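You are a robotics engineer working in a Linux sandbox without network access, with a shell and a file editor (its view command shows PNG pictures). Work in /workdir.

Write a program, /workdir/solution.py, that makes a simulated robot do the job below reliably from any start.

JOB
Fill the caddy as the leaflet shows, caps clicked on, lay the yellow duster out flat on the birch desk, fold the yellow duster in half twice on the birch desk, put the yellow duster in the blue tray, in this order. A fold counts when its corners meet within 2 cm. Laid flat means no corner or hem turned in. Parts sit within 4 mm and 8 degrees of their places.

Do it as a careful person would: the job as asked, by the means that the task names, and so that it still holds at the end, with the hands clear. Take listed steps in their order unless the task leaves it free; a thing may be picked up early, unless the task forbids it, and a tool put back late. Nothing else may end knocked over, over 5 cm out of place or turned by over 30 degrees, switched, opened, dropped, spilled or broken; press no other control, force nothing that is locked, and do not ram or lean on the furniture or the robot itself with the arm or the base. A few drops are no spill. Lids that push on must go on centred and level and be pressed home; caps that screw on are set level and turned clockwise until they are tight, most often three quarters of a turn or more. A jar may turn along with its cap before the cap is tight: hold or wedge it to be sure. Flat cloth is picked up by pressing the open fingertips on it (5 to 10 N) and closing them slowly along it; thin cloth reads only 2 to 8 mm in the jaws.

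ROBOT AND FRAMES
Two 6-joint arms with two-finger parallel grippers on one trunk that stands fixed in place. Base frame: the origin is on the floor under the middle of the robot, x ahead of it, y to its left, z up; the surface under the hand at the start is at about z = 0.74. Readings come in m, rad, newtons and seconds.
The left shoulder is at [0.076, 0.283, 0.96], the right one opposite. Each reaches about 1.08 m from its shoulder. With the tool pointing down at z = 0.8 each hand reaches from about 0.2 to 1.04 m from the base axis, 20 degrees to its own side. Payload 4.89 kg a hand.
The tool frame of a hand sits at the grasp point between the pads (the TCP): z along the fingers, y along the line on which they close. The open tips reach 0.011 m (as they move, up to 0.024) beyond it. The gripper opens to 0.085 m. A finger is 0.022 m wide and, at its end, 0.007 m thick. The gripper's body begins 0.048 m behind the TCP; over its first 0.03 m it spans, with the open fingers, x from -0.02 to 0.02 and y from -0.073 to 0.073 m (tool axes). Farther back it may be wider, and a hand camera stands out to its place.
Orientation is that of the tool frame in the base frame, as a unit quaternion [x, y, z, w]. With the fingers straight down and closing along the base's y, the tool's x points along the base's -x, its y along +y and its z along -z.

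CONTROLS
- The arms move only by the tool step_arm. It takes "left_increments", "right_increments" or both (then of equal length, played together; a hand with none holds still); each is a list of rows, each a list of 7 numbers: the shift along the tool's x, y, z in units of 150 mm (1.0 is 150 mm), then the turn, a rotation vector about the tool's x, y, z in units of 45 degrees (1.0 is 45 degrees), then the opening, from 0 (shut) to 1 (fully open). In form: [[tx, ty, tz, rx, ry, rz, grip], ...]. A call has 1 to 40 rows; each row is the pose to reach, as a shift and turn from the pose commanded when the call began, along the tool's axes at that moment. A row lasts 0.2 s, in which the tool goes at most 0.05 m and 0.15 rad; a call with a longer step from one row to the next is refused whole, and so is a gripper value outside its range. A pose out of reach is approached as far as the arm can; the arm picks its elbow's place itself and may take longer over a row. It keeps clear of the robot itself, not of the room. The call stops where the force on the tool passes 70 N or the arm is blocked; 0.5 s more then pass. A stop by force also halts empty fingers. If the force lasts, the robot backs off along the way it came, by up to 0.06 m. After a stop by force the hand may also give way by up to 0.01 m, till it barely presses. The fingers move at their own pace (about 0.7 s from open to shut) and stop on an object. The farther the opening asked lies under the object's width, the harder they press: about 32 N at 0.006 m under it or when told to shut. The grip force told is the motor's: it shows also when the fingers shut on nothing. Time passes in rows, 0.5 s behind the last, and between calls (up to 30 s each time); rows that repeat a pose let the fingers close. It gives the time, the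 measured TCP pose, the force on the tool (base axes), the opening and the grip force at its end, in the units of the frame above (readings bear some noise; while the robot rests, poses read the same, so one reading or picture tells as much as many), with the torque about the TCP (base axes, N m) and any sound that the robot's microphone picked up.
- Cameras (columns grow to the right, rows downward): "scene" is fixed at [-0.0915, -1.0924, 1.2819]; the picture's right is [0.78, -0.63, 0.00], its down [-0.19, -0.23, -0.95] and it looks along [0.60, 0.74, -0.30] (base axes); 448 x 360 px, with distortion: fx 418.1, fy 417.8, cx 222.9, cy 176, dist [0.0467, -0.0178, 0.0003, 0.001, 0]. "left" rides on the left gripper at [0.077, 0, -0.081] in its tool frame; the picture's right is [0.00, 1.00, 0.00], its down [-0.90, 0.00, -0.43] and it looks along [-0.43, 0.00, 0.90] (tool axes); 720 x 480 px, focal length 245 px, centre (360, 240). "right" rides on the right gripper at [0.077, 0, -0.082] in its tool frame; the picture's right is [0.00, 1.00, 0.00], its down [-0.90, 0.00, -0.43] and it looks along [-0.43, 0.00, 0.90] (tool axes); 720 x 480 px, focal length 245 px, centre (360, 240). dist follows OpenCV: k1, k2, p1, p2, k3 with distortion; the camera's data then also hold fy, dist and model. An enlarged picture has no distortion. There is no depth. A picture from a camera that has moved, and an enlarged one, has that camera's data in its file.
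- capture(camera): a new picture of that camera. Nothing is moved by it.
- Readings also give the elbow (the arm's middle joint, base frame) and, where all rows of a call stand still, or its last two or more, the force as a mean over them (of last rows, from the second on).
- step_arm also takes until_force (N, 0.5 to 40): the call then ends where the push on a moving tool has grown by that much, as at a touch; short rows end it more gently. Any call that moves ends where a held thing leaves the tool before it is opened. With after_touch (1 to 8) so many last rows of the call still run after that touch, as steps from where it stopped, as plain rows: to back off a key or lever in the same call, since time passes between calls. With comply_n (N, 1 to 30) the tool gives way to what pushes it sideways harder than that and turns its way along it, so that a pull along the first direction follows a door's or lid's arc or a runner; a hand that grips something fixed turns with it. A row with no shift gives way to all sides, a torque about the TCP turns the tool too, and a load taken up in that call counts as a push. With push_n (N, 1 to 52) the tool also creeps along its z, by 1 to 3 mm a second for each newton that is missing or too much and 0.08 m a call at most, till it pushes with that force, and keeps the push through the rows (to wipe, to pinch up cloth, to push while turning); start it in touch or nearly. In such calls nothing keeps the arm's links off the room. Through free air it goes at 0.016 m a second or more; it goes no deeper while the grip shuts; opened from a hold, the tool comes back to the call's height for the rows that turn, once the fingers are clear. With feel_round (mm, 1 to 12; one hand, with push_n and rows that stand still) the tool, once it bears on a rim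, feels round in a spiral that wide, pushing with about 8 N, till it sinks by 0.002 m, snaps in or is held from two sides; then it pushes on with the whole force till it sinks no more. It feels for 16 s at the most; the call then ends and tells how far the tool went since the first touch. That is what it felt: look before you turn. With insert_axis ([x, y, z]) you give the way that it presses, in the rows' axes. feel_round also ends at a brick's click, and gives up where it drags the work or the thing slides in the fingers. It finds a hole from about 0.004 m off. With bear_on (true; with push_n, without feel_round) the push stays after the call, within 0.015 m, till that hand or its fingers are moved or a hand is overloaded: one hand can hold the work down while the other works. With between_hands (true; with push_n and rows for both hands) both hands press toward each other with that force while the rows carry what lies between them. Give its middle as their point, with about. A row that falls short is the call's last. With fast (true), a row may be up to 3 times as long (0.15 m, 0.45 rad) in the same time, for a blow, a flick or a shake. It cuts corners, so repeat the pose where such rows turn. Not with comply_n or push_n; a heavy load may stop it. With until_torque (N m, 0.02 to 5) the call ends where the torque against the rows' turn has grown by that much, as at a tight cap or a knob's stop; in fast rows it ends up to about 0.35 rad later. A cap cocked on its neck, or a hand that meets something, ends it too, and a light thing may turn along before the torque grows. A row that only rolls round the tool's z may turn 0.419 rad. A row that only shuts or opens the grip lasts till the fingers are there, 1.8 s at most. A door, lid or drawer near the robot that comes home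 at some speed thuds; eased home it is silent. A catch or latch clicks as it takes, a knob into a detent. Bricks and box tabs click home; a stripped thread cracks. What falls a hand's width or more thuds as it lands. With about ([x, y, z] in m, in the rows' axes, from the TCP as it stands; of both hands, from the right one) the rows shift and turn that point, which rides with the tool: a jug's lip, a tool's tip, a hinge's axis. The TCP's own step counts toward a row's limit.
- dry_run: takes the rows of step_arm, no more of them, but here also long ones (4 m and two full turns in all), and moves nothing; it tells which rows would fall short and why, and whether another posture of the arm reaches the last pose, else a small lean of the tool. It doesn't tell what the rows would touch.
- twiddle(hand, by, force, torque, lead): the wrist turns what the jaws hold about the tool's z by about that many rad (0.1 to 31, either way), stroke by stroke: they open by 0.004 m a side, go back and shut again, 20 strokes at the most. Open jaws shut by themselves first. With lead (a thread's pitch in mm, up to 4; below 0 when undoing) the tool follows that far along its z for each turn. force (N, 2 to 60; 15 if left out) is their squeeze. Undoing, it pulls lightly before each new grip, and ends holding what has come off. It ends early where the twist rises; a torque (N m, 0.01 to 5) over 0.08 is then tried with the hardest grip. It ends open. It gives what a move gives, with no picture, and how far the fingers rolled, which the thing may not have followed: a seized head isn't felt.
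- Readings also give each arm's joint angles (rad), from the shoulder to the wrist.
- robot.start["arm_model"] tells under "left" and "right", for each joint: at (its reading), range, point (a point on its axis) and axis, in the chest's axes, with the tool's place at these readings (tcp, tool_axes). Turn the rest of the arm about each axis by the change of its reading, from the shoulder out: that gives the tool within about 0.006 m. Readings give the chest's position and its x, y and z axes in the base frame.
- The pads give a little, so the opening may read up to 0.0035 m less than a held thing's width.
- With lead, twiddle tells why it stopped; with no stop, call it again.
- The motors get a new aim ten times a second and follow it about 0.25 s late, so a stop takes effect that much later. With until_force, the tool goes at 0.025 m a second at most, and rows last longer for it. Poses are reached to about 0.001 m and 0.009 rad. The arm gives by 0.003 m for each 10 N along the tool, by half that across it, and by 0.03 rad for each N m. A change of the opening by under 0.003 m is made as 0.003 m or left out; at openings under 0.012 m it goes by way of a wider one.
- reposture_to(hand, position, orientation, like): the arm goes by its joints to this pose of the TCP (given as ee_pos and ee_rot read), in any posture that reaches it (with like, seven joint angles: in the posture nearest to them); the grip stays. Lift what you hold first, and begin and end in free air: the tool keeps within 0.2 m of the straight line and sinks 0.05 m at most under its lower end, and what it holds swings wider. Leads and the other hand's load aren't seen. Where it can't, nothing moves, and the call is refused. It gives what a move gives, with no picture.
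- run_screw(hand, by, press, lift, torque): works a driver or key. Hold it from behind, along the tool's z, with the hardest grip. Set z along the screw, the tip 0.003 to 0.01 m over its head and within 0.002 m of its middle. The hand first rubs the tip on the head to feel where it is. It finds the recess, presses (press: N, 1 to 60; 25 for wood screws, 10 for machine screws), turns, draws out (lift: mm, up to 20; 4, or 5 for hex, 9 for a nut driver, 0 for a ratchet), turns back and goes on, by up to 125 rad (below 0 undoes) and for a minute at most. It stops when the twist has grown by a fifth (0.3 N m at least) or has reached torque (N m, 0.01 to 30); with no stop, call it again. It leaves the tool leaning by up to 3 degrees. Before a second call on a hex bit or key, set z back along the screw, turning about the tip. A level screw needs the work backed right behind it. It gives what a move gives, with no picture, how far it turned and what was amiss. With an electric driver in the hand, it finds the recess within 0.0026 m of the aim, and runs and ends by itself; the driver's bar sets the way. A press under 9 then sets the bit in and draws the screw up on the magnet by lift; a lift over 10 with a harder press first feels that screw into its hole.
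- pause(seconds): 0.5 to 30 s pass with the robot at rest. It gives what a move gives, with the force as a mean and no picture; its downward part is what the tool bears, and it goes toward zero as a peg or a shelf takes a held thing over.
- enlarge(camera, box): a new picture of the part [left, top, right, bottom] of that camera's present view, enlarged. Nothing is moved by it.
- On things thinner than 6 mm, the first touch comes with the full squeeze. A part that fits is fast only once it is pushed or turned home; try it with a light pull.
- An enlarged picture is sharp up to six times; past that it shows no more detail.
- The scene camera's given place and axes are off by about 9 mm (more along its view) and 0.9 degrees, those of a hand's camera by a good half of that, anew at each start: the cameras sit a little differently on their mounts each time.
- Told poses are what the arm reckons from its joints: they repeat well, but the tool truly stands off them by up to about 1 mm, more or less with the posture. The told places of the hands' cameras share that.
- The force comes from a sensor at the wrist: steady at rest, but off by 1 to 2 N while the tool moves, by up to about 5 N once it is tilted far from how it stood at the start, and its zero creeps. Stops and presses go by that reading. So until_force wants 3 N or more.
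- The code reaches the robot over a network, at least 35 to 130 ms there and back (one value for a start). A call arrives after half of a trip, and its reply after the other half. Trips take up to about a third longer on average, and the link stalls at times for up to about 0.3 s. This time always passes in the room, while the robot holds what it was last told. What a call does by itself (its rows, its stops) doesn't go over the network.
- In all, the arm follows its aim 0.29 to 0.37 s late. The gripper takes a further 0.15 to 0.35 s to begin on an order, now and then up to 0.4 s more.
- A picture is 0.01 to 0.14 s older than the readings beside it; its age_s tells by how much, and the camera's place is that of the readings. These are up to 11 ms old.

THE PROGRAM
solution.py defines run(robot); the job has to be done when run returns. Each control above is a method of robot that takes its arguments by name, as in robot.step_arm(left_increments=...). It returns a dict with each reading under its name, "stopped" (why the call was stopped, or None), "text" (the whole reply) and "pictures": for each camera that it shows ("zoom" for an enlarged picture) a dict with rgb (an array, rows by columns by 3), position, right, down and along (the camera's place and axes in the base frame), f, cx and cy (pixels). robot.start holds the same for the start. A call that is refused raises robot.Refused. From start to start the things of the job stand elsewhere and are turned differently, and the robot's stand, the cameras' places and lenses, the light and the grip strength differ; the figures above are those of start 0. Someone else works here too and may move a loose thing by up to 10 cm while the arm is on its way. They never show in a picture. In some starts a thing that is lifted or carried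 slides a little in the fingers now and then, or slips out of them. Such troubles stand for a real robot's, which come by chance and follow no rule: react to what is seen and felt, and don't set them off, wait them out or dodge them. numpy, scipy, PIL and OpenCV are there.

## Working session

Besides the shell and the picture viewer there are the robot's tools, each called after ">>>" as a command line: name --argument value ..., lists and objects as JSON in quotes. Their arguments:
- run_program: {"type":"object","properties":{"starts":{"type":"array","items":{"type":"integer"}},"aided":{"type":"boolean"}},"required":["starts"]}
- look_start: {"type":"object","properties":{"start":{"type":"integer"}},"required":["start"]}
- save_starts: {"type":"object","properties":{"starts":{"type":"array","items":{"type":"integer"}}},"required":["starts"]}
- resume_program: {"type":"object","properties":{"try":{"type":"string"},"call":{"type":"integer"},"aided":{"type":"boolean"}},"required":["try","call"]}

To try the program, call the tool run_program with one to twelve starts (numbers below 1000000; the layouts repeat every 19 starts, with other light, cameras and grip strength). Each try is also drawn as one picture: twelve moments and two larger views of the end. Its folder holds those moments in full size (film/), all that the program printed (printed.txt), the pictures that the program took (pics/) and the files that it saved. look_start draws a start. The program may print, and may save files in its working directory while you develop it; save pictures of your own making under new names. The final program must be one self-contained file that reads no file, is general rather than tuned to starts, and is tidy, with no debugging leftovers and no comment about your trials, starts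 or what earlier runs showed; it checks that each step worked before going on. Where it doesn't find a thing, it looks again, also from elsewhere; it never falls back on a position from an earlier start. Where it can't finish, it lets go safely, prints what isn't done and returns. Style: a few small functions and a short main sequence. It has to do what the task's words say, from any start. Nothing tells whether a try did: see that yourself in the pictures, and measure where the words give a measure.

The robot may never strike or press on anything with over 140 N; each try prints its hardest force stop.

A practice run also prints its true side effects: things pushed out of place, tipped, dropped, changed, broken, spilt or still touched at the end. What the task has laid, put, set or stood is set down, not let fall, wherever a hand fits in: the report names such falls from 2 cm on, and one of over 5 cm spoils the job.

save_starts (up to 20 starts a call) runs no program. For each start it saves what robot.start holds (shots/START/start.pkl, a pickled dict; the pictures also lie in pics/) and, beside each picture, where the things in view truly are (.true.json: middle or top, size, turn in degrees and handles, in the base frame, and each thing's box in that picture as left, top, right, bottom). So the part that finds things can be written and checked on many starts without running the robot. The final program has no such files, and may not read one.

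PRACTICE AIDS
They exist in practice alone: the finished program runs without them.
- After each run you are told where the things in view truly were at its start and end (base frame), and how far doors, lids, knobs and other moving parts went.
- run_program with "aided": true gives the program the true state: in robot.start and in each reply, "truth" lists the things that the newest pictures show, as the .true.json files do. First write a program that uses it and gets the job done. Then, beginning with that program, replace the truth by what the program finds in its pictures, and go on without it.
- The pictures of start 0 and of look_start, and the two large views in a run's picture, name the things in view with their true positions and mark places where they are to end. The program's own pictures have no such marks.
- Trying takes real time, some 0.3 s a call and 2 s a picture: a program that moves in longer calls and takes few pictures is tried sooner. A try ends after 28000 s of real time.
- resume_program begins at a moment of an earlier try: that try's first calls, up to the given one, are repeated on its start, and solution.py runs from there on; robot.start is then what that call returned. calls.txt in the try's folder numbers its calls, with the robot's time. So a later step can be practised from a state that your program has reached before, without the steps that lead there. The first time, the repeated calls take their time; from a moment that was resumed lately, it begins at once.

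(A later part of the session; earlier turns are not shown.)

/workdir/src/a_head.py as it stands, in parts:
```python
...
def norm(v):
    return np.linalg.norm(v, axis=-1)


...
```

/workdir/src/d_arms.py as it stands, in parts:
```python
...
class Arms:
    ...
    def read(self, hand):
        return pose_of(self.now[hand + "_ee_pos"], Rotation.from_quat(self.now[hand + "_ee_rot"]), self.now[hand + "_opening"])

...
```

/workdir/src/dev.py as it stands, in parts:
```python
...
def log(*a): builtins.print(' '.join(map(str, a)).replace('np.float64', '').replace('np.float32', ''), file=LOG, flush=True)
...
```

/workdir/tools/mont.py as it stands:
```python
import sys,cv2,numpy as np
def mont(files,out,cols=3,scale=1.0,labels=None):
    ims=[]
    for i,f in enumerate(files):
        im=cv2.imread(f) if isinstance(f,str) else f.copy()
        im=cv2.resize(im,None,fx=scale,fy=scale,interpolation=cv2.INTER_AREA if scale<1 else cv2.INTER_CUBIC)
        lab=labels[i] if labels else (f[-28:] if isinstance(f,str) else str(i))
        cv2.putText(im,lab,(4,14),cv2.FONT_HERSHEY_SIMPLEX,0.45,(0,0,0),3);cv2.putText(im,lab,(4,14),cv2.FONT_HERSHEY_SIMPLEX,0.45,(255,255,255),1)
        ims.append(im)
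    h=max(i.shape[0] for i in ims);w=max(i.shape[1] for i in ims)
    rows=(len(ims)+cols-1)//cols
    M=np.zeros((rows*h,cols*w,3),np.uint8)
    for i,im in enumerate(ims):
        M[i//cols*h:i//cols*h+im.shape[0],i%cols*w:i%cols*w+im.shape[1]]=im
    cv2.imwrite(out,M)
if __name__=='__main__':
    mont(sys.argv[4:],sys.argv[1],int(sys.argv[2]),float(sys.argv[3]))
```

>>> run_program --starts '[0,1,2,3,4,5,6,7,8,9,10,11]' --aided true

```text
start 0: the program ran to its end; ended at 625 s after 290 calls; force stops 0; side effects: none; picture: runs/032_start0/film.png
truly, at the start (base frame, m): cleaning caddy middle [0.747, 0.487, 0.757], turned -83.0 degrees; mister bottle middle [0.485, 0.463, 0.799], turned -169.0 degrees; swab tube middle [0.562, 0.533, 0.786], turned -172.0 degrees; dusting brush middle [0.597, 0.462, 0.802], turned -90.0 degrees; air blower middle [0.691, 0.528, 0.784], turned 111.0 degrees; mister cap middle [0.477, 0.529, 0.76], turned -55.0 degrees; tube cap middle [0.458, 0.399, 0.755], turned -103.0 degrees; yellow duster middle [0.721, 0.159, 0.758], its own corners [[0.677, 0.141, 0.741], [0.635, 0.211, 0.764], [0.811, 0.152, 0.744], [0.834, 0.077, 0.742]], 21% lying open; blue tray top [0.586, -0.22, 0.744], turned -91.0 degrees; blue tray middle [0.586, -0.22, 0.754], turned -91.0 degrees; bottle board middle [0.549, 0.462, 0.754], turned -90.0 degrees
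truly, at the end (base frame, m): cleaning caddy middle [0.747, 0.487, 0.757], turned -83.0 degrees; mister bottle middle [0.737, 0.553, 0.798], turned -69.0 degrees; swab tube middle [0.744, 0.503, 0.785], turned -71.0 degrees; dusting brush middle [0.749, 0.461, 0.801], turned 10.0 degrees; air blower middle [0.754, 0.419, 0.804], turned -145.0 degrees; mister cap middle [0.737, 0.553, 0.841], turned 45.0 degrees; tube cap middle [0.744, 0.503, 0.828], turned -6.0 degrees; yellow duster middle [0.578, -0.215, 0.75], its own corners [[0.662, -0.288, 0.753], [0.646, -0.301, 0.746], [0.674, -0.297, 0.745], [0.664, -0.299, 0.747]], 26% lying open; birch desk top [0.799, 0.137, 0.74], turned 90.0 degrees; blue tray top [0.586, -0.22, 0.744], turned -91.0 degrees
Done.

start 1: the program ran to its end; ended at 1071 s after 468 calls; force stops 0; side effects: none; picture: runs/032_start1/film.png
truly, at the start (base frame, m): cleaning caddy middle [0.796, 0.475, 0.757], turned -72.0 degrees; mister bottle middle [0.634, 0.56, 0.799], turned 68.0 degrees; swab tube middle [0.689, 0.523, 0.786], turned -56.0 degrees; dusting brush middle [0.657, 0.469, 0.802], turned -92.0 degrees; air blower middle [0.537, 0.572, 0.805], turned -168.0 degrees; mister cap middle [0.675, 0.427, 0.76], turned -66.0 degrees; tube cap middle [0.573, 0.367, 0.756], turned -76.0 degrees; yellow duster middle [0.79, 0.14, 0.76], its own corners [[0.753, 0.118, 0.741], [0.69, 0.188, 0.755], [0.887, 0.141, 0.741], [0.888, 0.072, 0.741]], 24% lying open; blue tray top [0.68, -0.245, 0.744], turned -88.0 degrees; blue tray middle [0.68, -0.245, 0.754], turned -88.0 degrees; bottle board middle [0.609, 0.471, 0.754], turned -92.0 degrees
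truly, at the end (base frame, m): cleaning caddy middle [0.796, 0.475, 0.757], turned -72.0 degrees; mister bottle middle [0.776, 0.537, 0.798], turned 178.0 degrees; swab tube middle [0.792, 0.489, 0.785], turned 53.0 degrees; dusting brush middle [0.805, 0.449, 0.801], turned 18.0 degrees; air blower middle [0.82, 0.408, 0.804], turned -57.0 degrees; mister cap middle [0.776, 0.537, 0.841], turned -36.0 degrees; tube cap middle [0.792, 0.489, 0.828], turned -58.0 degrees; yellow duster middle [0.682, -0.253, 0.749], its own corners [[0.776, -0.335, 0.745], [0.772, -0.326, 0.747], [0.77, -0.322, 0.752], [0.744, -0.309, 0.77]], 26% lying open; birch desk top [0.849, 0.137, 0.74], turned 90.0 degrees; blue tray top [0.68, -0.245, 0.744], turned -88.0 degrees
Done.

start 2: the program ran to its end; ended at 1052 s after 471 calls; force stops 0; side effects: none; picture: runs/032_start2/film.png
truly, at the start (base frame, m): cleaning caddy middle [0.714, 0.375, 0.757], turned -91.0 degrees; mister bottle middle [0.553, 0.541, 0.759], turned 3.0 degrees; swab tube middle [0.559, 0.375, 0.786], turned -78.0 degrees; dusting brush middle [0.597, 0.362, 0.802], turned -90.0 degrees; air blower middle [0.505, 0.296, 0.805], turned -90.0 degrees; mister cap middle [0.488, 0.411, 0.76], turned -157.0 degrees; tube cap middle [0.468, 0.359, 0.757], turned -62.0 degrees; yellow duster middle [0.645, 0.056, 0.758], its own corners [[0.603, -0.001, 0.741], [0.56, 0.108, 0.757], [0.754, 0.064, 0.741], [0.728, -0.02, 0.741]], 21% lying open; birch desk top [0.799, 0.037, 0.74], turned 90.0 degrees; blue tray top [0.658, -0.371, 0.744], turned -119.0 degrees; bottle board middle [0.549, 0.362, 0.754], turned -90.0 degrees; blue tray middle [0.658, -0.371, 0.754], turned -119.0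 degrees
truly, at the end (base frame, m): cleaning caddy middle [0.714, 0.375, 0.757], turned -91.0 degrees; mister bottle middle [0.716, 0.441, 0.798], turned -61.0 degrees; swab tube middle [0.715, 0.389, 0.785], turned 12.0 degrees; dusting brush middle [0.713, 0.348, 0.801], turned 9.0 degrees; air blower middle [0.713, 0.305, 0.804], turned 0.0 degrees; mister cap middle [0.716, 0.441, 0.841], turned -66.0 degrees; tube cap middle [0.715, 0.389, 0.828], turned 49.0 degrees; yellow duster middle [0.653, -0.375, 0.748], its own corners [[0.7, -0.488, 0.753], [0.689, -0.487, 0.749], [0.693, -0.489, 0.745], [0.705, -0.467, 0.752]], 26% lying open; birch desk top [0.799, 0.037, 0.74], turned 90.0 degrees; blue tray top [0.658, -0.371, 0.744], turned -119.0 degrees
Done.

start 3: the program ran to its end; ended at 609 s after 279 calls; force stops 0; side effects: none; picture: runs/032_start3/film.png
truly, at the start (base frame, m): cleaning caddy middle [0.741, 0.479, 0.757], turned -107.0 degrees; mister bottle middle [0.449, 0.586, 0.759], turned 180.0 degrees; swab tube middle [0.597, 0.491, 0.786], turned 134.0 degrees; dusting brush middle [0.592, 0.41, 0.802], turned -91.0 degrees; air blower middle [0.462, 0.315, 0.805], turned 16.0 degrees; mister cap middle [0.52, 0.437, 0.76], turned 81.0 degrees; tube cap middle [0.467, 0.408, 0.757], turned -17.0 degrees; yellow duster middle [0.657, 0.102, 0.759], its own corners [[0.612, 0.067, 0.741], [0.572, 0.148, 0.774], [0.739, 0.082, 0.741], [0.706, 0.006, 0.747]], 22% lying open; birch desk top [0.799, 0.087, 0.74], turned 90.0 degrees; blue tray top [0.652, -0.296, 0.744], turned -69.0 degrees; blue tray middle [0.652, -0.296, 0.754], turned -69.0 degrees; bottle board middle [0.544, 0.411, 0.754], turned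 -91.0 degrees
truly, at the end (base frame, m): cleaning caddy middle [0.741, 0.479, 0.757], turned -107.0 degrees; mister bottle middle [0.759, 0.543, 0.798], turned -147.0 degrees; swab tube middle [0.745, 0.492, 0.785], turned -167.0 degrees; dusting brush middle [0.733, 0.455, 0.801], turned -21.0 degrees; air blower middle [0.721, 0.413, 0.804], turned 87.0 degrees; mister cap middle [0.759, 0.543, 0.841], turned 151.0 degrees; tube cap middle [0.745, 0.492, 0.828], turned 72.0 degrees; yellow duster middle [0.65, -0.297, 0.749], its own corners [[0.751, -0.349, 0.753], [0.752, -0.346, 0.745], [0.75, -0.362, 0.75], [0.765, -0.345, 0.746]], 26% lying open; birch desk top [0.799, 0.087, 0.74], turned 90.0 degrees; blue tray top [0.652, -0.296, 0.744], turned -69.0 degrees
Done.

start 4: the program ran to its end; ended at 1143 s after 501 calls; force stops 0; side effects: none; picture: runs/032_start4/film.png
truly, at the start (base frame, m): cleaning caddy middle [0.754, 0.46, 0.757], turned -87.0 degrees; mister bottle middle [0.583, 0.513, 0.799], turned -31.0 degrees; swab tube middle [0.525, 0.44, 0.786], turned 86.0 degrees; dusting brush middle [0.596, 0.413, 0.802], turned -93.0 degrees; air blower middle [0.502, 0.327, 0.805], turned 85.0 degrees; mister cap middle [0.451, 0.425, 0.757], turned 98.0 degrees; tube cap middle [0.511, 0.524, 0.755], turned 24.0 degrees; yellow duster middle [0.727, 0.098, 0.76], its own corners [[0.671, 0.087, 0.741], [0.625, 0.163, 0.754], [0.813, 0.073, 0.742], [0.78, 0.009, 0.744]], 23% lying open; blue tray top [0.598, -0.281, 0.744], turned -97.0 degrees; bottle board middle [0.548, 0.416, 0.754], turned -93.0 degrees; blue tray middle [0.598, -0.281, 0.754], turned -97.0 degrees
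truly, at the end (base frame, m): cleaning caddy middle [0.754, 0.46, 0.757], turned -87.0 degrees; mister bottle middle [0.751, 0.524, 0.798], turned 59.0 degrees; swab tube middle [0.755, 0.473, 0.785], turned 176.0 degrees; dusting brush middle [0.755, 0.434, 0.801], turned -3.0 degrees; air blower middle [0.758, 0.39, 0.804], turned 175.0 degrees; mister cap middle [0.751, 0.524, 0.841], turned -171.0 degrees; tube cap middle [0.755, 0.473, 0.828], turned 35.0 degrees; yellow duster middle [0.593, -0.282, 0.749], its own corners [[0.673, -0.373, 0.745], [0.668, -0.375, 0.745], [0.667, -0.374, 0.749], [0.656, -0.365, 0.753]], 26% lying open; birch desk top [0.799, 0.087, 0.74], turned 90.0 degrees; blue tray top [0.598, -0.281, 0.744], turned -97.0 degrees
The duster doesn't lie as it should; it is laid out again.
Done.

start 5: the program ran to its end; ended at 235 s after 92 calls; force stops 0; side effects: none; picture: runs/032_start5/film.png
truly, at the start (base frame, m): cleaning caddy middle [0.732, 0.457, 0.757], turned -76.0 degrees; mister bottle middle [0.69, 0.358, 0.773], turned 84.0 degrees; swab tube middle [0.544, 0.493, 0.786], turned 141.0 degrees; dusting brush middle [0.591, 0.414, 0.802], turned -90.0 degrees; air blower middle [0.56, 0.24, 0.763], turned -173.0 degrees; mister cap middle [0.452, 0.513, 0.757], turned -88.0 degrees; tube cap middle [0.484, 0.444, 0.757], turned 83.0 degrees; yellow duster middle [0.704, 0.097, 0.758], its own corners [[0.645, 0.079, 0.743], [0.601, 0.154, 0.75], [0.784, 0.167, 0.741], [0.769, 0.007, 0.742]], 25% lying open; birch desk top [0.799, 0.087, 0.74], turned 90.0 degrees; blue tray top [0.563, -0.268, 0.744], turned -97.0 degrees; blue tray middle [0.563, -0.268, 0.754], turned -97.0 degrees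; bottle board middle [0.543, 0.414, 0.754], turned -90.0 degrees; caddy leaflet middle [0.981, 0.31, 0.873], turned -103.0 degrees
truly, at the end (base frame, m): cleaning caddy middle [0.732, 0.457, 0.757], turned -76.0 degrees; mister bottle middle [0.645, 0.646, 0.793], turned 78.0 degrees; swab tube middle [0.544, 0.493, 0.786], turned 141.0 degrees; dusting brush middle [0.591, 0.414, 0.802], turned -90.0 degrees; air blower middle [0.56, 0.24, 0.763], turned -173.0 degrees; mister cap middle [0.452, 0.513, 0.757], turned -88.0 degrees; tube cap middle [0.484, 0.444, 0.757], turned 83.0 degrees; yellow duster middle [0.704, 0.097, 0.758], its own corners [[0.645, 0.079, 0.743], [0.601, 0.154, 0.75], [0.784, 0.167, 0.741], [0.769, 0.007, 0.742]], 25% lying open; birch desk top [0.799, 0.087, 0.74], turned 90.0 degrees; blue tray top [0.563, -0.268, 0.744], turned -97.0 degrees; blue tray middle [0.563, -0.268, 0.754], turned -97.0 degrees; bottle board middle [0.543, 0.414, 0.754], turned -90.0 degrees
Not done: filling the caddy and putting the duster away (the mister bottle wasn't found).

start 6: the program ran to its end; ended at 1115 s after 492 calls; force stops 0; side effects: none; picture: runs/032_start6/film.png
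truly, at the start (base frame, m): cleaning caddy middle [0.758, 0.46, 0.757], turned 112.0 degrees; mister bottle middle [0.703, 0.37, 0.759], turned 88.0 degrees; swab tube middle [0.553, 0.512, 0.754], turned -173.0 degrees; dusting brush middle [0.597, 0.362, 0.802], turned -90.0 degrees; air blower middle [0.474, 0.311, 0.805], turned -14.0 degrees; mister cap middle [0.53, 0.446, 0.76], turned -17.0 degrees; tube cap middle [0.481, 0.375, 0.757], turned -70.0 degrees; yellow duster middle [0.724, 0.045, 0.76], its own corners [[0.675, 0.017, 0.741], [0.638, 0.107, 0.756], [0.791, 0.02, 0.741], [0.815, -0.056, 0.741]], 22% lying open; birch desk top [0.799, 0.037, 0.74], turned 90.0 degrees; blue tray top [0.559, -0.325, 0.744], turned -89.0 degrees; blue tray middle [0.559, -0.325, 0.754], turned -89.0 degrees; bottle board middle [0.549, 0.362, 0.754], turned -90.0 degrees
truly, at the end (base frame, m): cleaning caddy middle [0.758, 0.46, 0.757], turned 112.0 degrees; mister bottle middle [0.783, 0.398, 0.798], turned 52.0 degrees; swab tube middle [0.763, 0.447, 0.785], turned -141.0 degrees; dusting brush middle [0.749, 0.484, 0.801], turned -160.0 degrees; air blower middle [0.732, 0.524, 0.804], turned -84.0 degrees; mister cap middle [0.783, 0.398, 0.841], turned -87.0 degrees; tube cap middle [0.763, 0.447, 0.828], turned 170.0 degrees; yellow duster middle [0.56, -0.32, 0.753], its own corners [[0.489, -0.4, 0.756], [0.5, -0.41, 0.759], [0.493, -0.416, 0.745], [0.503, -0.406, 0.755]], 24% lying open; birch desk top [0.799, 0.037, 0.74], turned 90.0 degrees; blue tray top [0.559, -0.325, 0.744], turned -89.0 degrees
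The duster doesn't lie as it should; it is laid out again.
Done.

start 7: the program ran to its end; ended at 699 s after 305 calls; force stops 0; side effects: none; picture: runs/032_start7/film.png
truly, at the start (base frame, m): cleaning caddy middle [0.778, 0.483, 0.757], turned 82.0 degrees; mister bottle middle [0.633, 0.352, 0.799], turned -88.0 degrees; swab tube middle [0.588, 0.4, 0.786], turned -148.0 degrees; dusting brush middle [0.631, 0.418, 0.802], turned -88.0 degrees; air blower middle [0.508, 0.354, 0.805], turned 151.0 degrees; mister cap middle [0.603, 0.48, 0.76], turned -17.0 degrees; tube cap middle [0.528, 0.459, 0.757], turned -33.0 degrees; yellow duster middle [0.747, 0.082, 0.762], its own corners [[0.686, 0.077, 0.754], [0.657, 0.131, 0.747], [0.818, 0.032, 0.758], [0.862, -0.002, 0.742]], 20% lying open; birch desk top [0.849, 0.087, 0.74], turned 90.0 degrees; blue tray top [0.677, -0.312, 0.744], turned -98.0 degrees; bottle board middle [0.583, 0.416, 0.754], turned -88.0 degrees; blue tray middle [0.677, -0.312, 0.754], turned -98.0 degrees; caddy leaflet middle [1.058, 0.318, 0.873], turned -106.0 degrees
truly, at the end (base frame, m): cleaning caddy middle [0.778, 0.483, 0.757], turned 82.0 degrees; mister bottle middle [0.768, 0.417, 0.798], turned -158.0 degrees; swab tube middle [0.775, 0.468, 0.785], turned 111.0 degrees; dusting brush middle [0.781, 0.509, 0.801], turned 172.0 degrees; air blower middle [0.787, 0.552, 0.804], turned 51.0 degrees; mister cap middle [0.768, 0.417, 0.841], turned -97.0 degrees; tube cap middle [0.775, 0.468, 0.828], turned -133.0 degrees; yellow duster middle [0.676, -0.316, 0.749], its own corners [[0.742, -0.409, 0.751], [0.741, -0.404, 0.754], [0.752, -0.412, 0.745], [0.751, -0.413,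 0.75]], 26% lying open; birch desk top [0.849, 0.087, 0.74], turned 90.0 degrees; blue tray top [0.677, -0.312, 0.744], turned -98.0 degrees
Done.

start 8: the program ran to its end; ended at 603 s after 286 calls; force stops 0; side effects: none; picture: runs/032_start8/film.png
truly, at the start (base frame, m): cleaning caddy middle [0.741, 0.424, 0.757], turned -99.0 degrees; mister bottle middle [0.592, 0.502, 0.799], turned -19.0 degrees; swab tube middle [0.555, 0.403, 0.786], turned -135.0 degrees; dusting brush middle [0.597, 0.412, 0.802], turned -90.0 degrees; air blower middle [0.505, 0.346, 0.805], turned -90.0 degrees; mister cap middle [0.481, 0.536, 0.753], turned -14.0 degrees; tube cap middle [0.646, 0.419, 0.754], turned 15.0 degrees; yellow duster middle [0.71, 0.111, 0.757], its own corners [[0.661, 0.079, 0.741], [0.608, 0.144, 0.755], [0.796, 0.129, 0.741], [0.833, 0.045, 0.741]], 27% lying open; birch desk top [0.799, 0.087, 0.74], turned 90.0 degrees; blue tray top [0.625, -0.309, 0.744], turned -80.0 degrees; blue tray middle [0.625, -0.309, 0.754], turned -80.0 degrees; bottle board middle [0.549, 0.412, 0.754], turned -90.0 degrees
truly, at the end (base frame, m): cleaning caddy middle [0.741, 0.424, 0.757], turned -99.0 degrees; mister bottle middle [0.752, 0.49, 0.798], turned 61.0 degrees; swab tube middle [0.743, 0.439, 0.785], turned -56.0 degrees; dusting brush middle [0.736, 0.399, 0.801], turned -10.0 degrees; air blower middle [0.729, 0.355, 0.804], turned -10.0 degrees; mister cap middle [0.752, 0.49, 0.841], turned -86.0 degrees; tube cap middle [0.743, 0.439, 0.828], turned 92.0 degrees; yellow duster middle [0.621, -0.311, 0.748], its own corners [[0.71, -0.367, 0.752], [0.724, -0.377, 0.747], [0.723, -0.382, 0.751], [0.719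, -0.376, 0.751]], 27% lying open; birch desk top [0.799, 0.087, 0.74], turned 90.0 degrees; blue tray top [0.625, -0.309, 0.744], turned -80.0 degrees
Done.

start 9: the program ran to its end; ended at 779 s after 355 calls; force stops 0; side effects: none; picture: runs/032_start9/film.png
truly, at the start (base frame, m): cleaning caddy middle [0.732, 0.553, 0.757], turned -86.0 degrees; mister bottle middle [0.551, 0.519, 0.799], turned -154.0 degrees; swab tube middle [0.494, 0.512, 0.786], turned -96.0 degrees; dusting brush middle [0.594, 0.47, 0.802], turned -87.0 degrees; air blower middle [0.498, 0.291, 0.763], turned -176.0 degrees; mister cap middle [0.457, 0.565, 0.757], turned -24.0 degrees; tube cap middle [0.542, 0.404, 0.757], turned -18.0 degrees; yellow duster middle [0.639, 0.152, 0.759], its own corners [[0.591, 0.136, 0.743], [0.539, 0.202, 0.741], [0.748, 0.132, 0.749], [0.713, 0.05, 0.741]], 21% lying open; birch desk top [0.799, 0.137, 0.74], turned 90.0 degrees; blue tray top [0.588, -0.255, 0.744], turned -68.0 degrees; bottle board middle [0.546, 0.467, 0.754], turned -87.0 degrees; blue tray middle [0.588, -0.255, 0.754], turned -68.0 degrees
truly, at the end (base frame, m): cleaning caddy middle [0.732, 0.553, 0.757], turned -86.0 degrees; mister bottle middle [0.728, 0.619, 0.798], turned -64.0 degrees; swab tube middle [0.731, 0.567, 0.785], turned -7.0 degrees; dusting brush middle [0.735, 0.527, 0.801], turned 3.0 degrees; air blower middle [0.738, 0.483, 0.804], turned -45.0 degrees; mister cap middle [0.728, 0.619, 0.841], turned 112.0 degrees; tube cap middle [0.731, 0.567, 0.828], turned 72.0 degrees; yellow duster middle [0.588, -0.254, 0.748], its own corners [[0.537, -0.373, 0.745], [0.557, -0.362, 0.745], [0.555, -0.351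, 0.757], [0.53, -0.365, 0.752]], 28% lying open; birch desk top [0.799, 0.137, 0.74], turned 90.0 degrees; blue tray top [0.588, -0.255, 0.744], turned -68.0 degrees
Done.

start 10: the program ran to its end; ended at 1091 s after 465 calls; force stops 0; side effects: none; picture: runs/032_start10/film.png
truly, at the start (base frame, m): cleaning caddy middle [0.795, 0.317, 0.757], turned -61.0 degrees; mister bottle middle [0.647, 0.246, 0.799], turned -90.0 degrees; swab tube middle [0.627, 0.35, 0.786], turned -4.0 degrees; dusting brush middle [0.647, 0.312, 0.802], turned -90.0 degrees; air blower middle [0.53, 0.251, 0.805], turned 28.0 degrees; mister cap middle [0.605, 0.398, 0.76], turned 3.0 degrees; tube cap middle [0.518, 0.413, 0.755], turned -18.0 degrees; yellow duster middle [0.685, -0.008, 0.758], its own corners [[0.647, -0.037, 0.742], [0.593, 0.042, 0.766], [0.789, 0.005, 0.741], [0.77, -0.095, 0.741]], 23% lying open; birch desk top [0.849, -0.013, 0.74], turned 90.0 degrees; blue tray top [0.624, -0.38, 0.744], turned -88.0 degrees; bottle board middle [0.599, 0.312, 0.754], turned -90.0 degrees; blue tray middle [0.624, -0.38, 0.754], turned -88.0 degrees; caddy leaflet middle [1.04, 0.296, 0.873], turned -79.0 degrees
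truly, at the end (base frame, m): cleaning caddy middle [0.795, 0.317, 0.757], turned -61.0 degrees; mister bottle middle [0.763, 0.375, 0.798], turned 0.0 degrees; swab tube middle [0.789, 0.331, 0.785], turned 146.0 degrees; dusting brush middle [0.808, 0.294, 0.801], turned 31.0 degrees; air blower middle [0.83, 0.257, 0.804], turned 148.0 degrees; mister cap middle [0.763, 0.375, 0.841], turned 123.0 degrees; tube cap middle [0.789, 0.331, 0.828], turned 152.0 degrees; yellow duster middle [0.619, -0.378, 0.75], its own corners [[0.713, -0.442, 0.757], [0.71, -0.434, 0.752], [0.717, -0.457, 0.75], [0.678, -0.43, 0.757]], 26% lying open; birch desk top [0.849, -0.013, 0.74], turned 90.0 degrees; blue tray top [0.624, -0.38, 0.744], turned -88.0 degrees
Done.

start 11: the program ran to its end; ended at 1530 s after 644 calls; force stops 0; side effects: none; picture: runs/032_start11/film.png
truly, at the start (base frame, m): cleaning caddy middle [0.734, 0.475, 0.757], turned -109.0 degrees; mister bottle middle [0.577, 0.399, 0.799], turned -86.0 degrees; swab tube middle [0.598, 0.542, 0.786], turned 33.0 degrees; dusting brush middle [0.573, 0.465, 0.802], turned -86.0 degrees; air blower middle [0.474, 0.386, 0.805], turned -53.0 degrees; mister cap middle [0.473, 0.524, 0.76], turned -86.0 degrees; tube cap middle [0.477, 0.458, 0.757], turned -86.0 degrees; yellow duster middle [0.726, 0.153, 0.759], its own corners [[0.697, 0.111, 0.741], [0.615, 0.175, 0.755], [0.832, 0.152, 0.743], [0.86, 0.092, 0.741]], 21% lying open; birch desk top [0.799, 0.137, 0.74], turned 90.0 degrees; blue tray top [0.598, -0.232, 0.744], turned -95.0 degrees; blue tray middle [0.598, -0.232, 0.754], turned -95.0 degrees; bottle board middle [0.525, 0.461, 0.754], turned -86.0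 degrees
truly, at the end (base frame, m): cleaning caddy middle [0.734, 0.475, 0.757], turned -109.0 degrees; mister bottle middle [0.754, 0.536, 0.798], turned 14.0 degrees; swab tube middle [0.739, 0.487, 0.785], turned 103.0 degrees; dusting brush middle [0.725, 0.45, 0.801], turned -16.0 degrees; air blower middle [0.711, 0.408, 0.804], turned 17.0 degrees; mister cap middle [0.754, 0.536, 0.841], turned 42.0 degrees; tube cap middle [0.739, 0.487, 0.828], turned -54.0 degrees; yellow duster middle [0.65, 0.017, 0.752], its own corners [[0.646, 0.043, 0.741], [0.573, -0.09, 0.754], [0.49, -0.082, 0.743], [0.676, 0.098, 0.751]], 34% lying open; birch desk top [0.799, 0.137, 0.74], turned 90.0 degrees; blue tray top [0.598, -0.232, 0.744], turned -95.0 degrees; blue tray middle [0.598, -0.232, 0.754], turned -95.0 degrees; caddy leaflet middle [1.042, 0.376, 0.873], turned -94.0 degrees; bottle board middle [0.525, 0.461, 0.754], turned -86.0 degrees
Not done: putting the duster away (the duster couldn't be laid flat).
```

```bash
cd /workdir; cat > tools/fs.py <<'EOF'
import sys,re,glob,ast,numpy as np
run=sys.argv[1]; starts=sys.argv[2:] or sorted([d.split('start')[1] for d in glob.glob(f'/workdir/runs/{run}_start*')],key=int)
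for s in starts:
    L=open(f'/workdir/runs/{run}_start{s}/log.txt').read().split('\n'); print('==',s); out=[]; looks=0; call=0; prev=None
    for i,l in enumerate(L):
        if l.startswith('LOOK'): looks+=1; call=l.split()[3]; lk=l.split()[1]
        if l.startswith('FILLED'): out.append('filled '+' '.join(l.split()[1:3]))
        if l.startswith('GAPS'):
            tag=l[5:l.index('[')].strip(); C=np.array(ast.literal_eval(l[l.index('[['):]))*1e3
            D=np.linalg.norm(C[:,None]-C,axis=2)
            sh=next((x for x in L[i+1:i+3] if x.startswith('sheet')),'')
            sh=sh and [round(v*1e3) for v in ast.literal_eval(sh[6:sh.index(']')+1])]
            if tag=='before': out.append(f'\n flat@{lk}/#{call} n={looks}'); looks=0; continue
            if D.max()>100:
                pr=sorted([(D[a,b],a,b) for a in range(4) for b in range(a)])[:2]
                v=[(lambda d: d*np.sign(d[2]+1e-9))(C[a]-C[b])[:2].round().astype(int).tolist() for _,a,b in sorted(pr,key=lambda p:-C[p[1],1])]
                t=f'{int(pr[0][0])},{int(pr[1][0])} {v}'
            else: t=f'{int(D.max())}'
            if tag!=prev or tag=='tray' or '-a' in sys.argv: out.append(f"{ {'0.177 0.35':'F1','0.35 0.177':'strip','0.177 0.177':'F2'}.get(tag,tag)}@{lk}/#{call}: {t} {sh}".replace(', ',','))
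            else: out.append(t.split()[0])
            prev=tag; looks=0
        if l.startswith('RUMPLED'): out.append('RUMPLED'); prev=None
    print(' | '.join(out), '| looks', looks)
EOF
python tools/fs.py 032
```

```text
== 0
filled 181 374.0 | 
 flat@23/#221 n=4 | F1@26/#234: 13,22 [[6,-12],[13,17]] [182,361,158,352] | strip@27/#241: 12,21 [[-11,-6],[18,-11]] [359,158,350,182] | 13,21 | F2@32/#260: 25 [179,165,173,182] | 26 | 26 | tray@34/#274: 28 [181,154,178,184] | looks 0
== 1
filled 160 324.4 | 
 flat@36/#399 n=19 | F1@39/#412: 21,37 [[-12,-7],[6,-37]] [174,356,176,354] | strip@40/#419: 21,37 [[-8,11],[-36,-11]] [354,175,351,173] | 22,36 | F2@45/#438: 44 [175,176,177,181] | 43 | 46 | tray@47/#452: 48 [169,170,174,178] | looks 0
== 2
filled 175 360.0 | 
 flat@36/#395 n=18 | F1@39/#408: 7,16 [[0,-7],[-14,7]] [171,361,174,354] | strip@40/#415: 8,15 [[-8,-2],[5,14]] [356,174,349,173] | 8,16 | 7,19 | F2@46/#441: 23 [177,178,174,176] | 22 | 23 | tray@48/#455: 26 [173,175,174,180] | looks 0
== 3
filled 175 360.5 | 
 flat@22/#210 n=4 | F1@25/#223: 9,22 [[18,-13],[1,-9]] [169,362,178,356] | strip@26/#230: 9,22 [[-11,-19],[-9,-2]] [358,179,354,170] | 9,22 | F2@31/#249: 24 [180,173,176,183] | 23 | 25 | tray@33/#263: 23 [180,161,174,181] | looks 0
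== 4
filled 159 321.9 | 
 flat@22/#212 n=5 | F1@25/#225: 4,18 [[-4,-11],[2,-3]] [166,354,166,358] | strip@26/#232: 4,19 [[-12,2],[-3,-2]] [353,165,352,165] | 6,17 | F2@31/#251: 24 [181,158,173,181] | 25 | 24 | tray@33/#265: 29 [176,150,168,178] | RUMPLED | 
 flat@49/#431 n=12 | F1@52/#444: 9,10 [[-7,5],[7,-5]] [175,357,171,359] | strip@53/#451: 9,10 [[6,7],[-4,-6]] [354,171,354,175] | 9,10 | F2@58/#470: 17 [176,177,176,180] | 15 | 17 | tray@60/#485: 20 [176,172,174,180] | looks 0
== 5
 | looks 0
== 6
filled 196 409.2 | 
 flat@28/#290 n=8 | F1@31/#303: 9,22 [[21,-8],[-3,-6]] [175,358,178,356] | strip@32/#310: 9,21 [[-6,-21],[-6,3]] [355,177,354,177] | 10,22 | RUMPLED | 
 flat@42/#422 n=9 | F1@45/#435: 4,19 [[-10,-7],[-4,-2]] [166,352,163,357] | strip@46/#442: 3,19 [[-9,8],[-2,3]] [350,159,352,165] | 5,19 | F2@51/#461: 19 [176,168,165,164] | 19 | 19 | tray@53/#476: 19 [165,164,164,180] | looks 0
== 7
filled 160 334.3 | 
 flat@24/#236 n=7 | F1@27/#249: 5,6 [[0,-4],[0,4]] [178,355,159,356] | strip@28/#256: 4,6 [[-3,0],[4,1]] [351,156,354,180] | 5,6 | F2@33/#275: 15 [177,172,175,180] | 15 | 15 | tray@35/#289: 16 [174,176,172,164] | looks 0
== 8
filled 182 362.9 | 
 flat@22/#217 n=4 | F1@25/#230: 10,12 [[9,0],[12,2]] [176,357,174,355] | strip@26/#237: 10,12 [[0,-9],[4,-12]] [355,176,354,177] | 10,20 | F2@31/#256: 20 [176,178,178,179] | 19 | 20 | tray@33/#270: 19 [174,175,176,179] | looks 0
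== 9
filled 177 374.1 | 
 flat@27/#286 n=9 | F1@30/#299: 19,22 [[-19,-5],[22,-1]] [189,355,169,354] | strip@31/#306: 21,23 [[-7,20],[2,-23]] [352,169,353,187] | 19,22 | F2@36/#325: 33 [177,181,180,190] | 32 | 33 | tray@38/#339: 30 [184,175,187,175] | looks 0
== 10
filled 162 345.7 | 
 flat@36/#396 n=19 | F1@39/#409: 26,26 [[-22,-11],[7,-21]] [176,359,169,357] | strip@40/#416: 26,27 [[-14,21],[-21,-10]] [354,169,356,175] | 25,30 | F2@45/#435: 42 [176,171,170,185] | 42 | 45 | tray@47/#449: 47 [173,169,171,178] | looks 0
== 11
filled 201 422.8 | looks 45
```

```bash
cd /workdir; for s in 0 1 2 3 7 8 9 10; do echo == $s; awk '/GAPS before/{f=1} f&&/GAPS 0.177 0.35/{print; exit} f' runs/032_start$s/log.txt | grep -E "GAPS|STATE|HANDS|STOP" | grep -v "changed by" | sed -E 's/GAPS (before|0.177 0.35) \[[^]]*\]/G/; s/, /,/g' | cut -c1-190; done; ls runs/032_start1 | head -80 | paste -sd' '
```

```text
== 0
G 0.97 0.753 [[0.745,-0.053,0.742],[0.405,-0.014,0.741],[0.423,0.312,0.746],[0.77,0.297,0.741]]
STATE pinched [[720,-50,2],[426,-24,1],[452,322,7],[742,302,1]] 459 [(0.0036,10.7),(0.0103,29.7)]
HANDS [0.595,0.2958,0.7661,0.0043,0.0013,-1.6104,0.0] [0.5735,-0.0241,0.7658,-0.0028,0.0001,1.5114,0.0]
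STATE hang [[740,-44,46],[746,-26,37],[738,318,49],[751,305,47]] 362 [(0.0036,10.3),(0.01,30.0)]
G 0.49 0.766 [[0.667,-0.045,0.744],[0.68,-0.028,0.75],[0.666,0.319,0.741],[0.672,0.307,0.744]]
== 1
G 0.95 0.761 [[0.488,0.302,0.743],[0.82,0.282,0.755],[0.798,-0.067,0.745],[0.464,-0.021,0.761]]
STATE pinched [[507,304,8],[797,279,15],[765,-70,5],[504,-31,22]] 454 [(0.0106,31.9),(0.0076,21.2)]
HANDS [0.6551,0.2802,0.766,-0.0043,-0.0013,-1.6104,0.0] [0.6334,-0.0369,0.7725,0.0039,-0.0073,1.4789,0.0]
STATE hang [[779,294,30],[808,287,50],[803,-59,64],[762,-28,46]] 355 [(0.0106,31.7),(0.0036,7.7)]
G 0.5 0.76 [[0.732,0.295,0.742],[0.72,0.288,0.759],[0.705,-0.06,0.746],[0.699,-0.023,0.741]]
== 2
G 0.95 0.753 [[0.785,-0.144,0.743],[0.778,0.194,0.743],[0.435,0.214,0.745],[0.434,-0.132,0.741]]
STATE pinched [[743,-155,4],[746,194,3],[460,214,4],[460,-134,1]] 465 [(0.0024,32.7),(0.0024,33.1)]
HANDS [0.6061,0.1933,0.7655,-0.0072,-0.004,-1.6358,0.0] [0.6003,-0.1273,0.7663,0.0057,0.0028,1.5538,0.0]
STATE hang [[756,-153,40],[777,194,54],[739,203,47],[746,-141,52]] 356 [(0.0024,32.8),(0.0024,33.6)]
G 0.5 0.756 [[0.679,-0.154,0.742],[0.67,0.196,0.744],[0.67,0.203,0.741],[0.665,-0.147,0.746]]
== 3
G 1.0 0.747 [[0.427,-0.075,0.741],[0.443,0.278,0.743],[0.798,0.258,0.744],[0.781,-0.092,0.741]]
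STATE pinched [[459,-77,1],[473,276,3],[769,261,4],[752,-92,1]] 462 [(0.0024,21.6),(0.0043,3.1)]
HANDS [0.6167,0.2574,0.7655,-0.0043,-0.0042,-1.6104,0.0] [0.6043,-0.0687,0.7661,-0.0001,-0.0028,1.5312,0.0]
STATE hang [[752,-87,48],[745,259,49],[757,250,32],[756,-99,49]] 358 [(0.0024,21.4),(0.0041,2.7)]
G 0.5 0.761 [[0.67,-0.093,0.741],[0.671,0.263,0.741],[0.689,0.25,0.746],[0.671,-0.102,0.743]]
== 7
G 1.0 0.749 [[0.832,-0.103,0.743],[0.491,-0.115,0.741],[0.48,0.241,0.742],[0.833,0.243,0.741]]
STATE pinched [[806,-105,3],[520,-114,1],[509,243,1],[804,245,2]] 458 [(0.0041,5.3),(0.0032,4.8)]
HANDS [0.6574,0.2266,0.7658,-0.0014,-0.0014,-1.5595,0.0] [0.6623,-0.0967,0.7657,0.0043,-0.007,1.592,0.0]
STATE hang [[798,-102,49],[789,-104,47],[793,250,45],[796,246,47]] 354 [(0.0041,5.4),(0.0032,4.4)]
G 0.48 0.766 [[0.72,-0.102,0.746],[0.72,-0.106,0.741],[0.722,0.252,0.741],[0.722,0.248,0.744]]
== 8
G 0.99 0.75 [[0.432,-0.085,0.741],[0.447,0.266,0.741],[0.8,0.245,0.746],[0.784,-0.102,0.741]]
STATE pinched [[462,-88,1],[474,266,1],[775,252,7],[760,-102,1]] 466 [(0.006,2.8),(0.0029,30.2)]
HANDS [0.619,0.2465,0.7659,-0.0013,0.0043,-1.6047,0.0] [0.6078,-0.077,0.7658,0.0013,-0.0071,1.5269,0.0]
STATE hang [[764,-106,50],[755,237,49],[763,239,40],[767,-106,44]] 345 [(0.0024,30.0),(0.0029,30.1)]
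G 0.5 0.764 [[0.67,-0.11,0.741],[0.669,0.245,0.743],[0.678,0.245,0.748],[0.682,-0.108,0.741]]
== 9
G 0.98 0.752 [[0.789,0.313,0.741],[0.445,0.32,0.746],[0.435,-0.027,0.741],[0.78,-0.036,0.741]]
STATE pinched [[764,320,1],[476,323,6],[460,-26,1],[758,-34,1]] 461 [(0.0023,28.1),(0.0107,27.8)]
HANDS [0.6169,0.3042,0.7659,-0.0043,-0.0013,-1.6076,0.0] [0.6047,-0.0189,0.7658,0.0014,-0.0043,1.5453,0.0]
STATE hang [[763,313,38],[726,309,51],[749,-37,51],[754,-38,29]] 351 [(0.0023,29.4),(0.0105,26.4)]
G 0.52 0.769 [[0.682,0.316,0.741],[0.663,0.311,0.741],[0.667,-0.036,0.741],[0.689,-0.037,0.741]]
== 10
G 0.96 0.76 [[0.804,-0.217,0.745],[0.813,0.13,0.753],[0.488,0.153,0.746],[0.482,-0.172,0.76]]
STATE pinched [[772,-217,4],[784,131,14],[510,159,9],[506,-178,20]] 458 [(0.0025,39.9),(0.0053,4.1)]
HANDS [0.6545,0.1355,0.7657,0.0013,-0.0043,-1.633,0.0] [0.6363,-0.1876,0.7661,-0.0017,-0.007,1.4945,0.0]
STATE hang [[805,-203,55],[808,142,64],[791,153,39],[755,-174,60]] 357 [(0.0025,40.0),(0.0028,40.3)]
G 0.49 0.766 [[0.711,-0.204,0.755],[0.702,0.143,0.756],[0.724,0.154,0.747],[0.704,-0.183,0.741]]
c37_pinched.jpg c38_hang.jpg c42_under.jpg c43_gripped.jpg c44_laid.jpg c49_under.jpg c50_gripped.jpg calls.txt film film.png log.txt look18.jpg look19.jpg look20.jpg look21.jpg look22.jpg look23.jpg look24.jpg look25.jpg look26.jpg look27.jpg look28.jpg look29.jpg look30.jpg look31.jpg look32.jpg look33.jpg look34.jpg look35.jpg look36.jpg look39.jpg look40.jpg look41.jpg look45.jpg look46.jpg look47.jpg look48.jpg look51.jpg o18.pkl o19.pkl o20.pkl o21.pkl o22.pkl o23.pkl o24.pkl o25.pkl o26.pkl o27.pkl o28.pkl o29.pkl o30.pkl o31.pkl o32.pkl o33.pkl o34.pkl o35.pkl o36.pkl o39.pkl o40.pkl o41.pkl o45.pkl o46.pkl o47.pkl p01_hover.jpg p02_check.jpg p04_hover.jpg p05_check.jpg p07_hover.jpg p08_check.jpg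 p10_hover.jpg p11_check.jpg p13_hover.jpg p14_check.jpg p16_hover.jpg p17_check.jpg pics printed.txt solution.py v00.pkl v03.pkl
```

```bash
cd /workdir; f=""; for p in 0:23:26 1:36:39 9:27:30 10:36:39 3:22:25 7:24:27; do IFS=: read s a b <<< "$p"; f="$f runs/032_start$s/look$a.jpg runs/032_start$s/look$b.jpg"; done; python tools/mont.py view/m.png 4 0.66 $f
```

```text
(no output)
```

View /workdir/view/m.png

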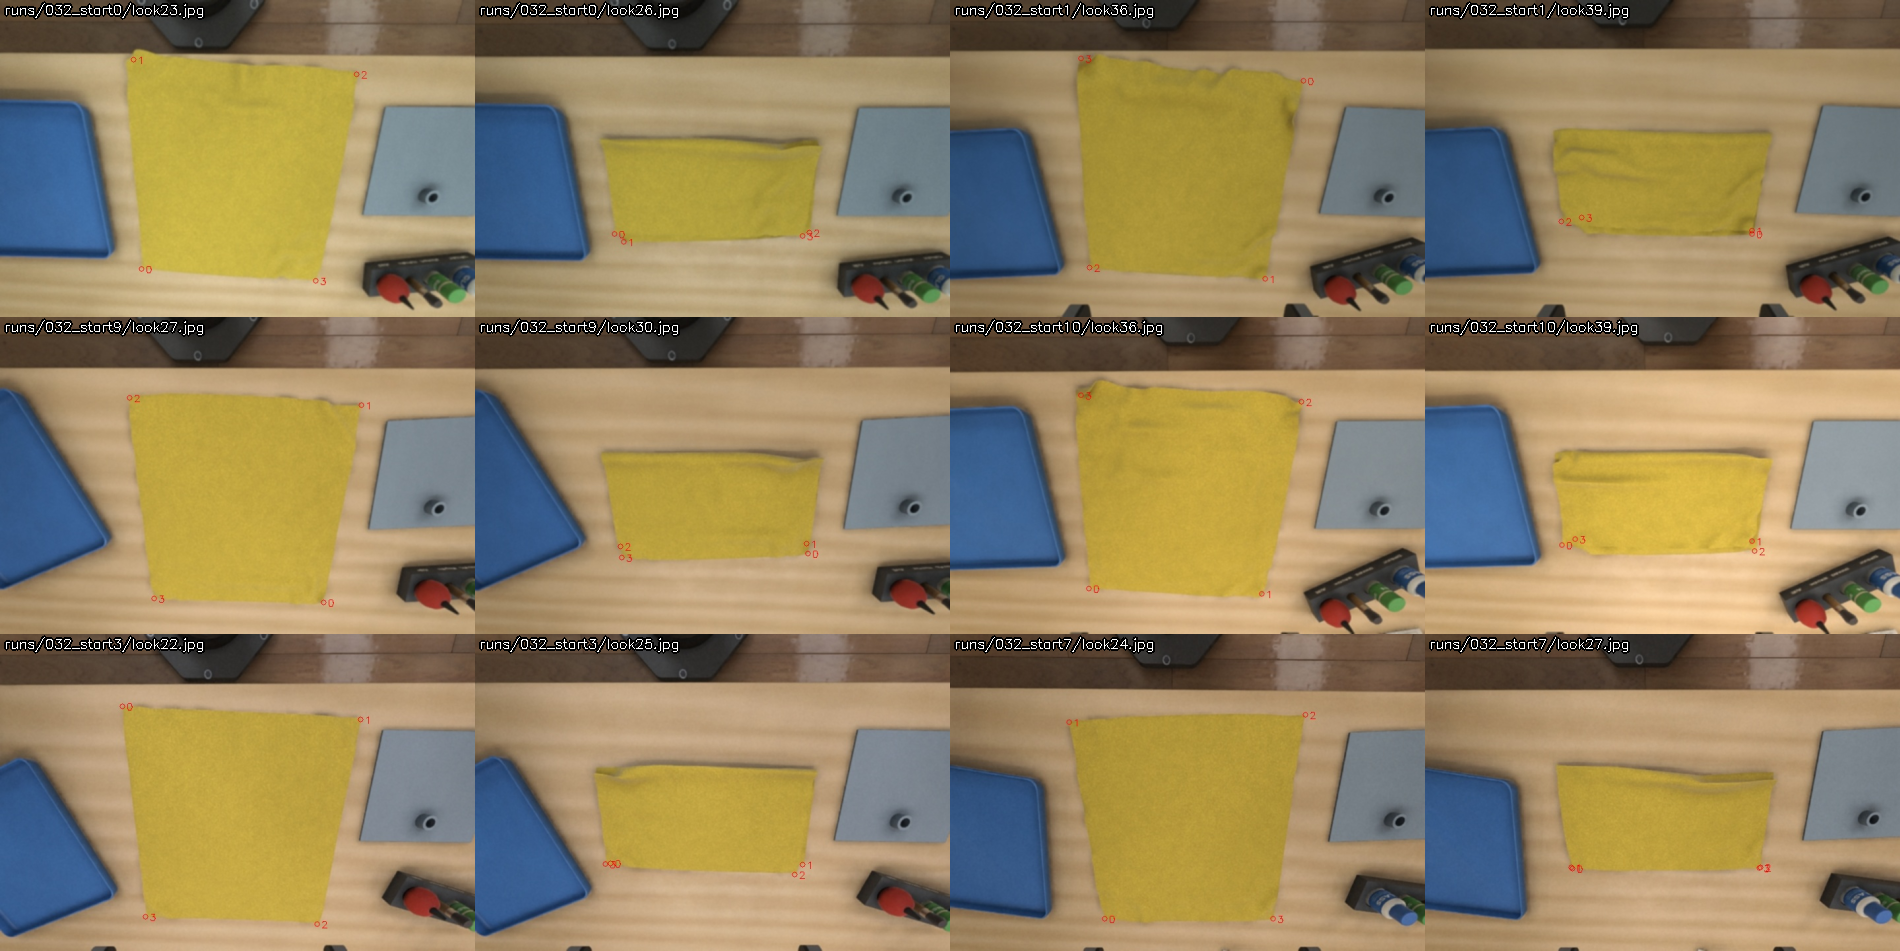

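```bash
cd /workdir; cat tools/looks2.py; python tools/looks2.py 032 10 1:18:36 2:19:36 10:18:36
```

```text
import sys,cv2,numpy as np,re
sys.path.insert(0,'/workdir/tools')
from mont import mont
run=sys.argv[1]; n=int(sys.argv[2]); ims=[];labs=[]
for s in sys.argv[3:]:
    acts={}; k=-1; s,*rg=s.split(':')
    for l in open(f'/workdir/runs/{run}_start{s}/log.txt'):
        if l.startswith('LOOK'): k=int(l.split()[1]); acts[k]=''
        elif l.startswith('HANG') and k>=0: acts[k]+=' H' if 'True' in l else ' F' if 'fold' in l else ''
        elif l.startswith('  pair'): acts[k]+=' '+l.split()[2]+' '+l.split()[1]
        elif l.startswith('PINCH') and k>=0 and l.split()[1]!='0': acts[k]+='r'
    ks=list(acts); ks=ks[slice(*[int(x) if x else None for x in rg])] if rg else ks
    for k in ks:
        im=cv2.imread(f'/workdir/runs/{run}_start{s}/look{k}.jpg')
        if im is not None: ims.append(im[20:470,130:590]); labs.append(f'{s}/{k}'+acts[k])
mont(ims,'/workdir/view/m.png',n,min(0.6,3.6/n),labs)
```

```bash
cd /workdir; sed -i 's/    ks=list(acts); ks=.*/    ks=[k for k in acts if not rg or int(rg[0])<=k<=int(rg[1])]/' tools/looks2.py; python tools/looks2.py 032 10 1:18:36 2:19:36 10:18:36
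```

```text
(no output)
```

View /workdir/view/m.png

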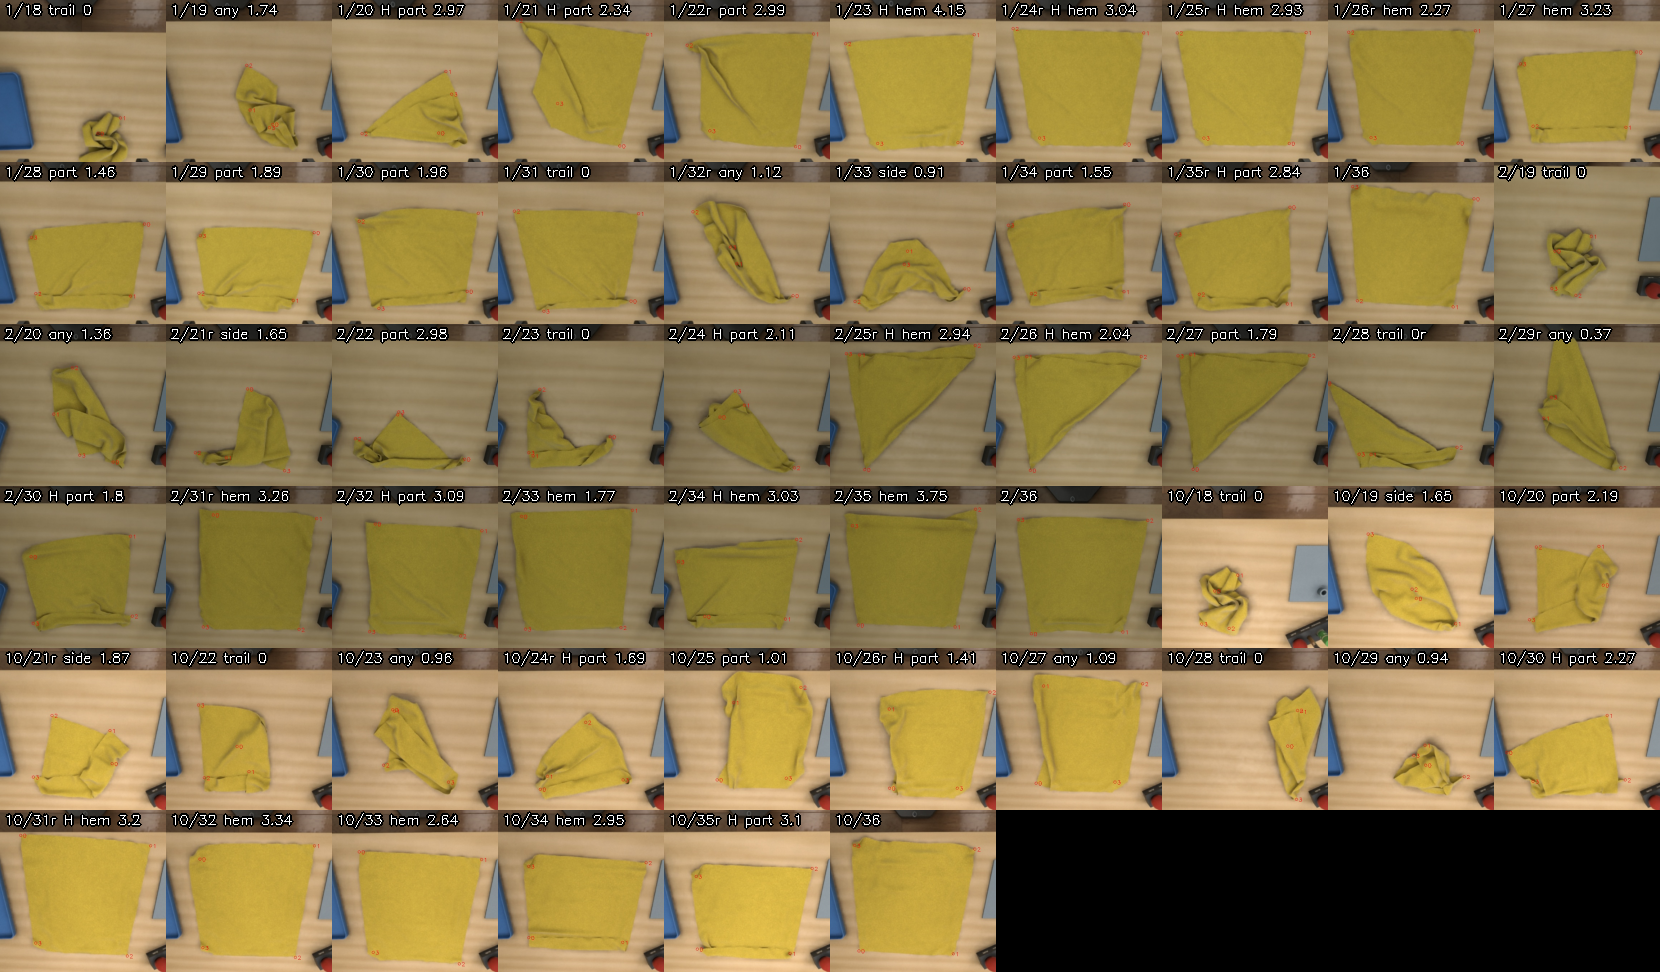

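```bash
cd /workdir; python tools/looks2.py 032 11 11:15:70 4:35:49 9:19:27
```

```text
(no output)
```

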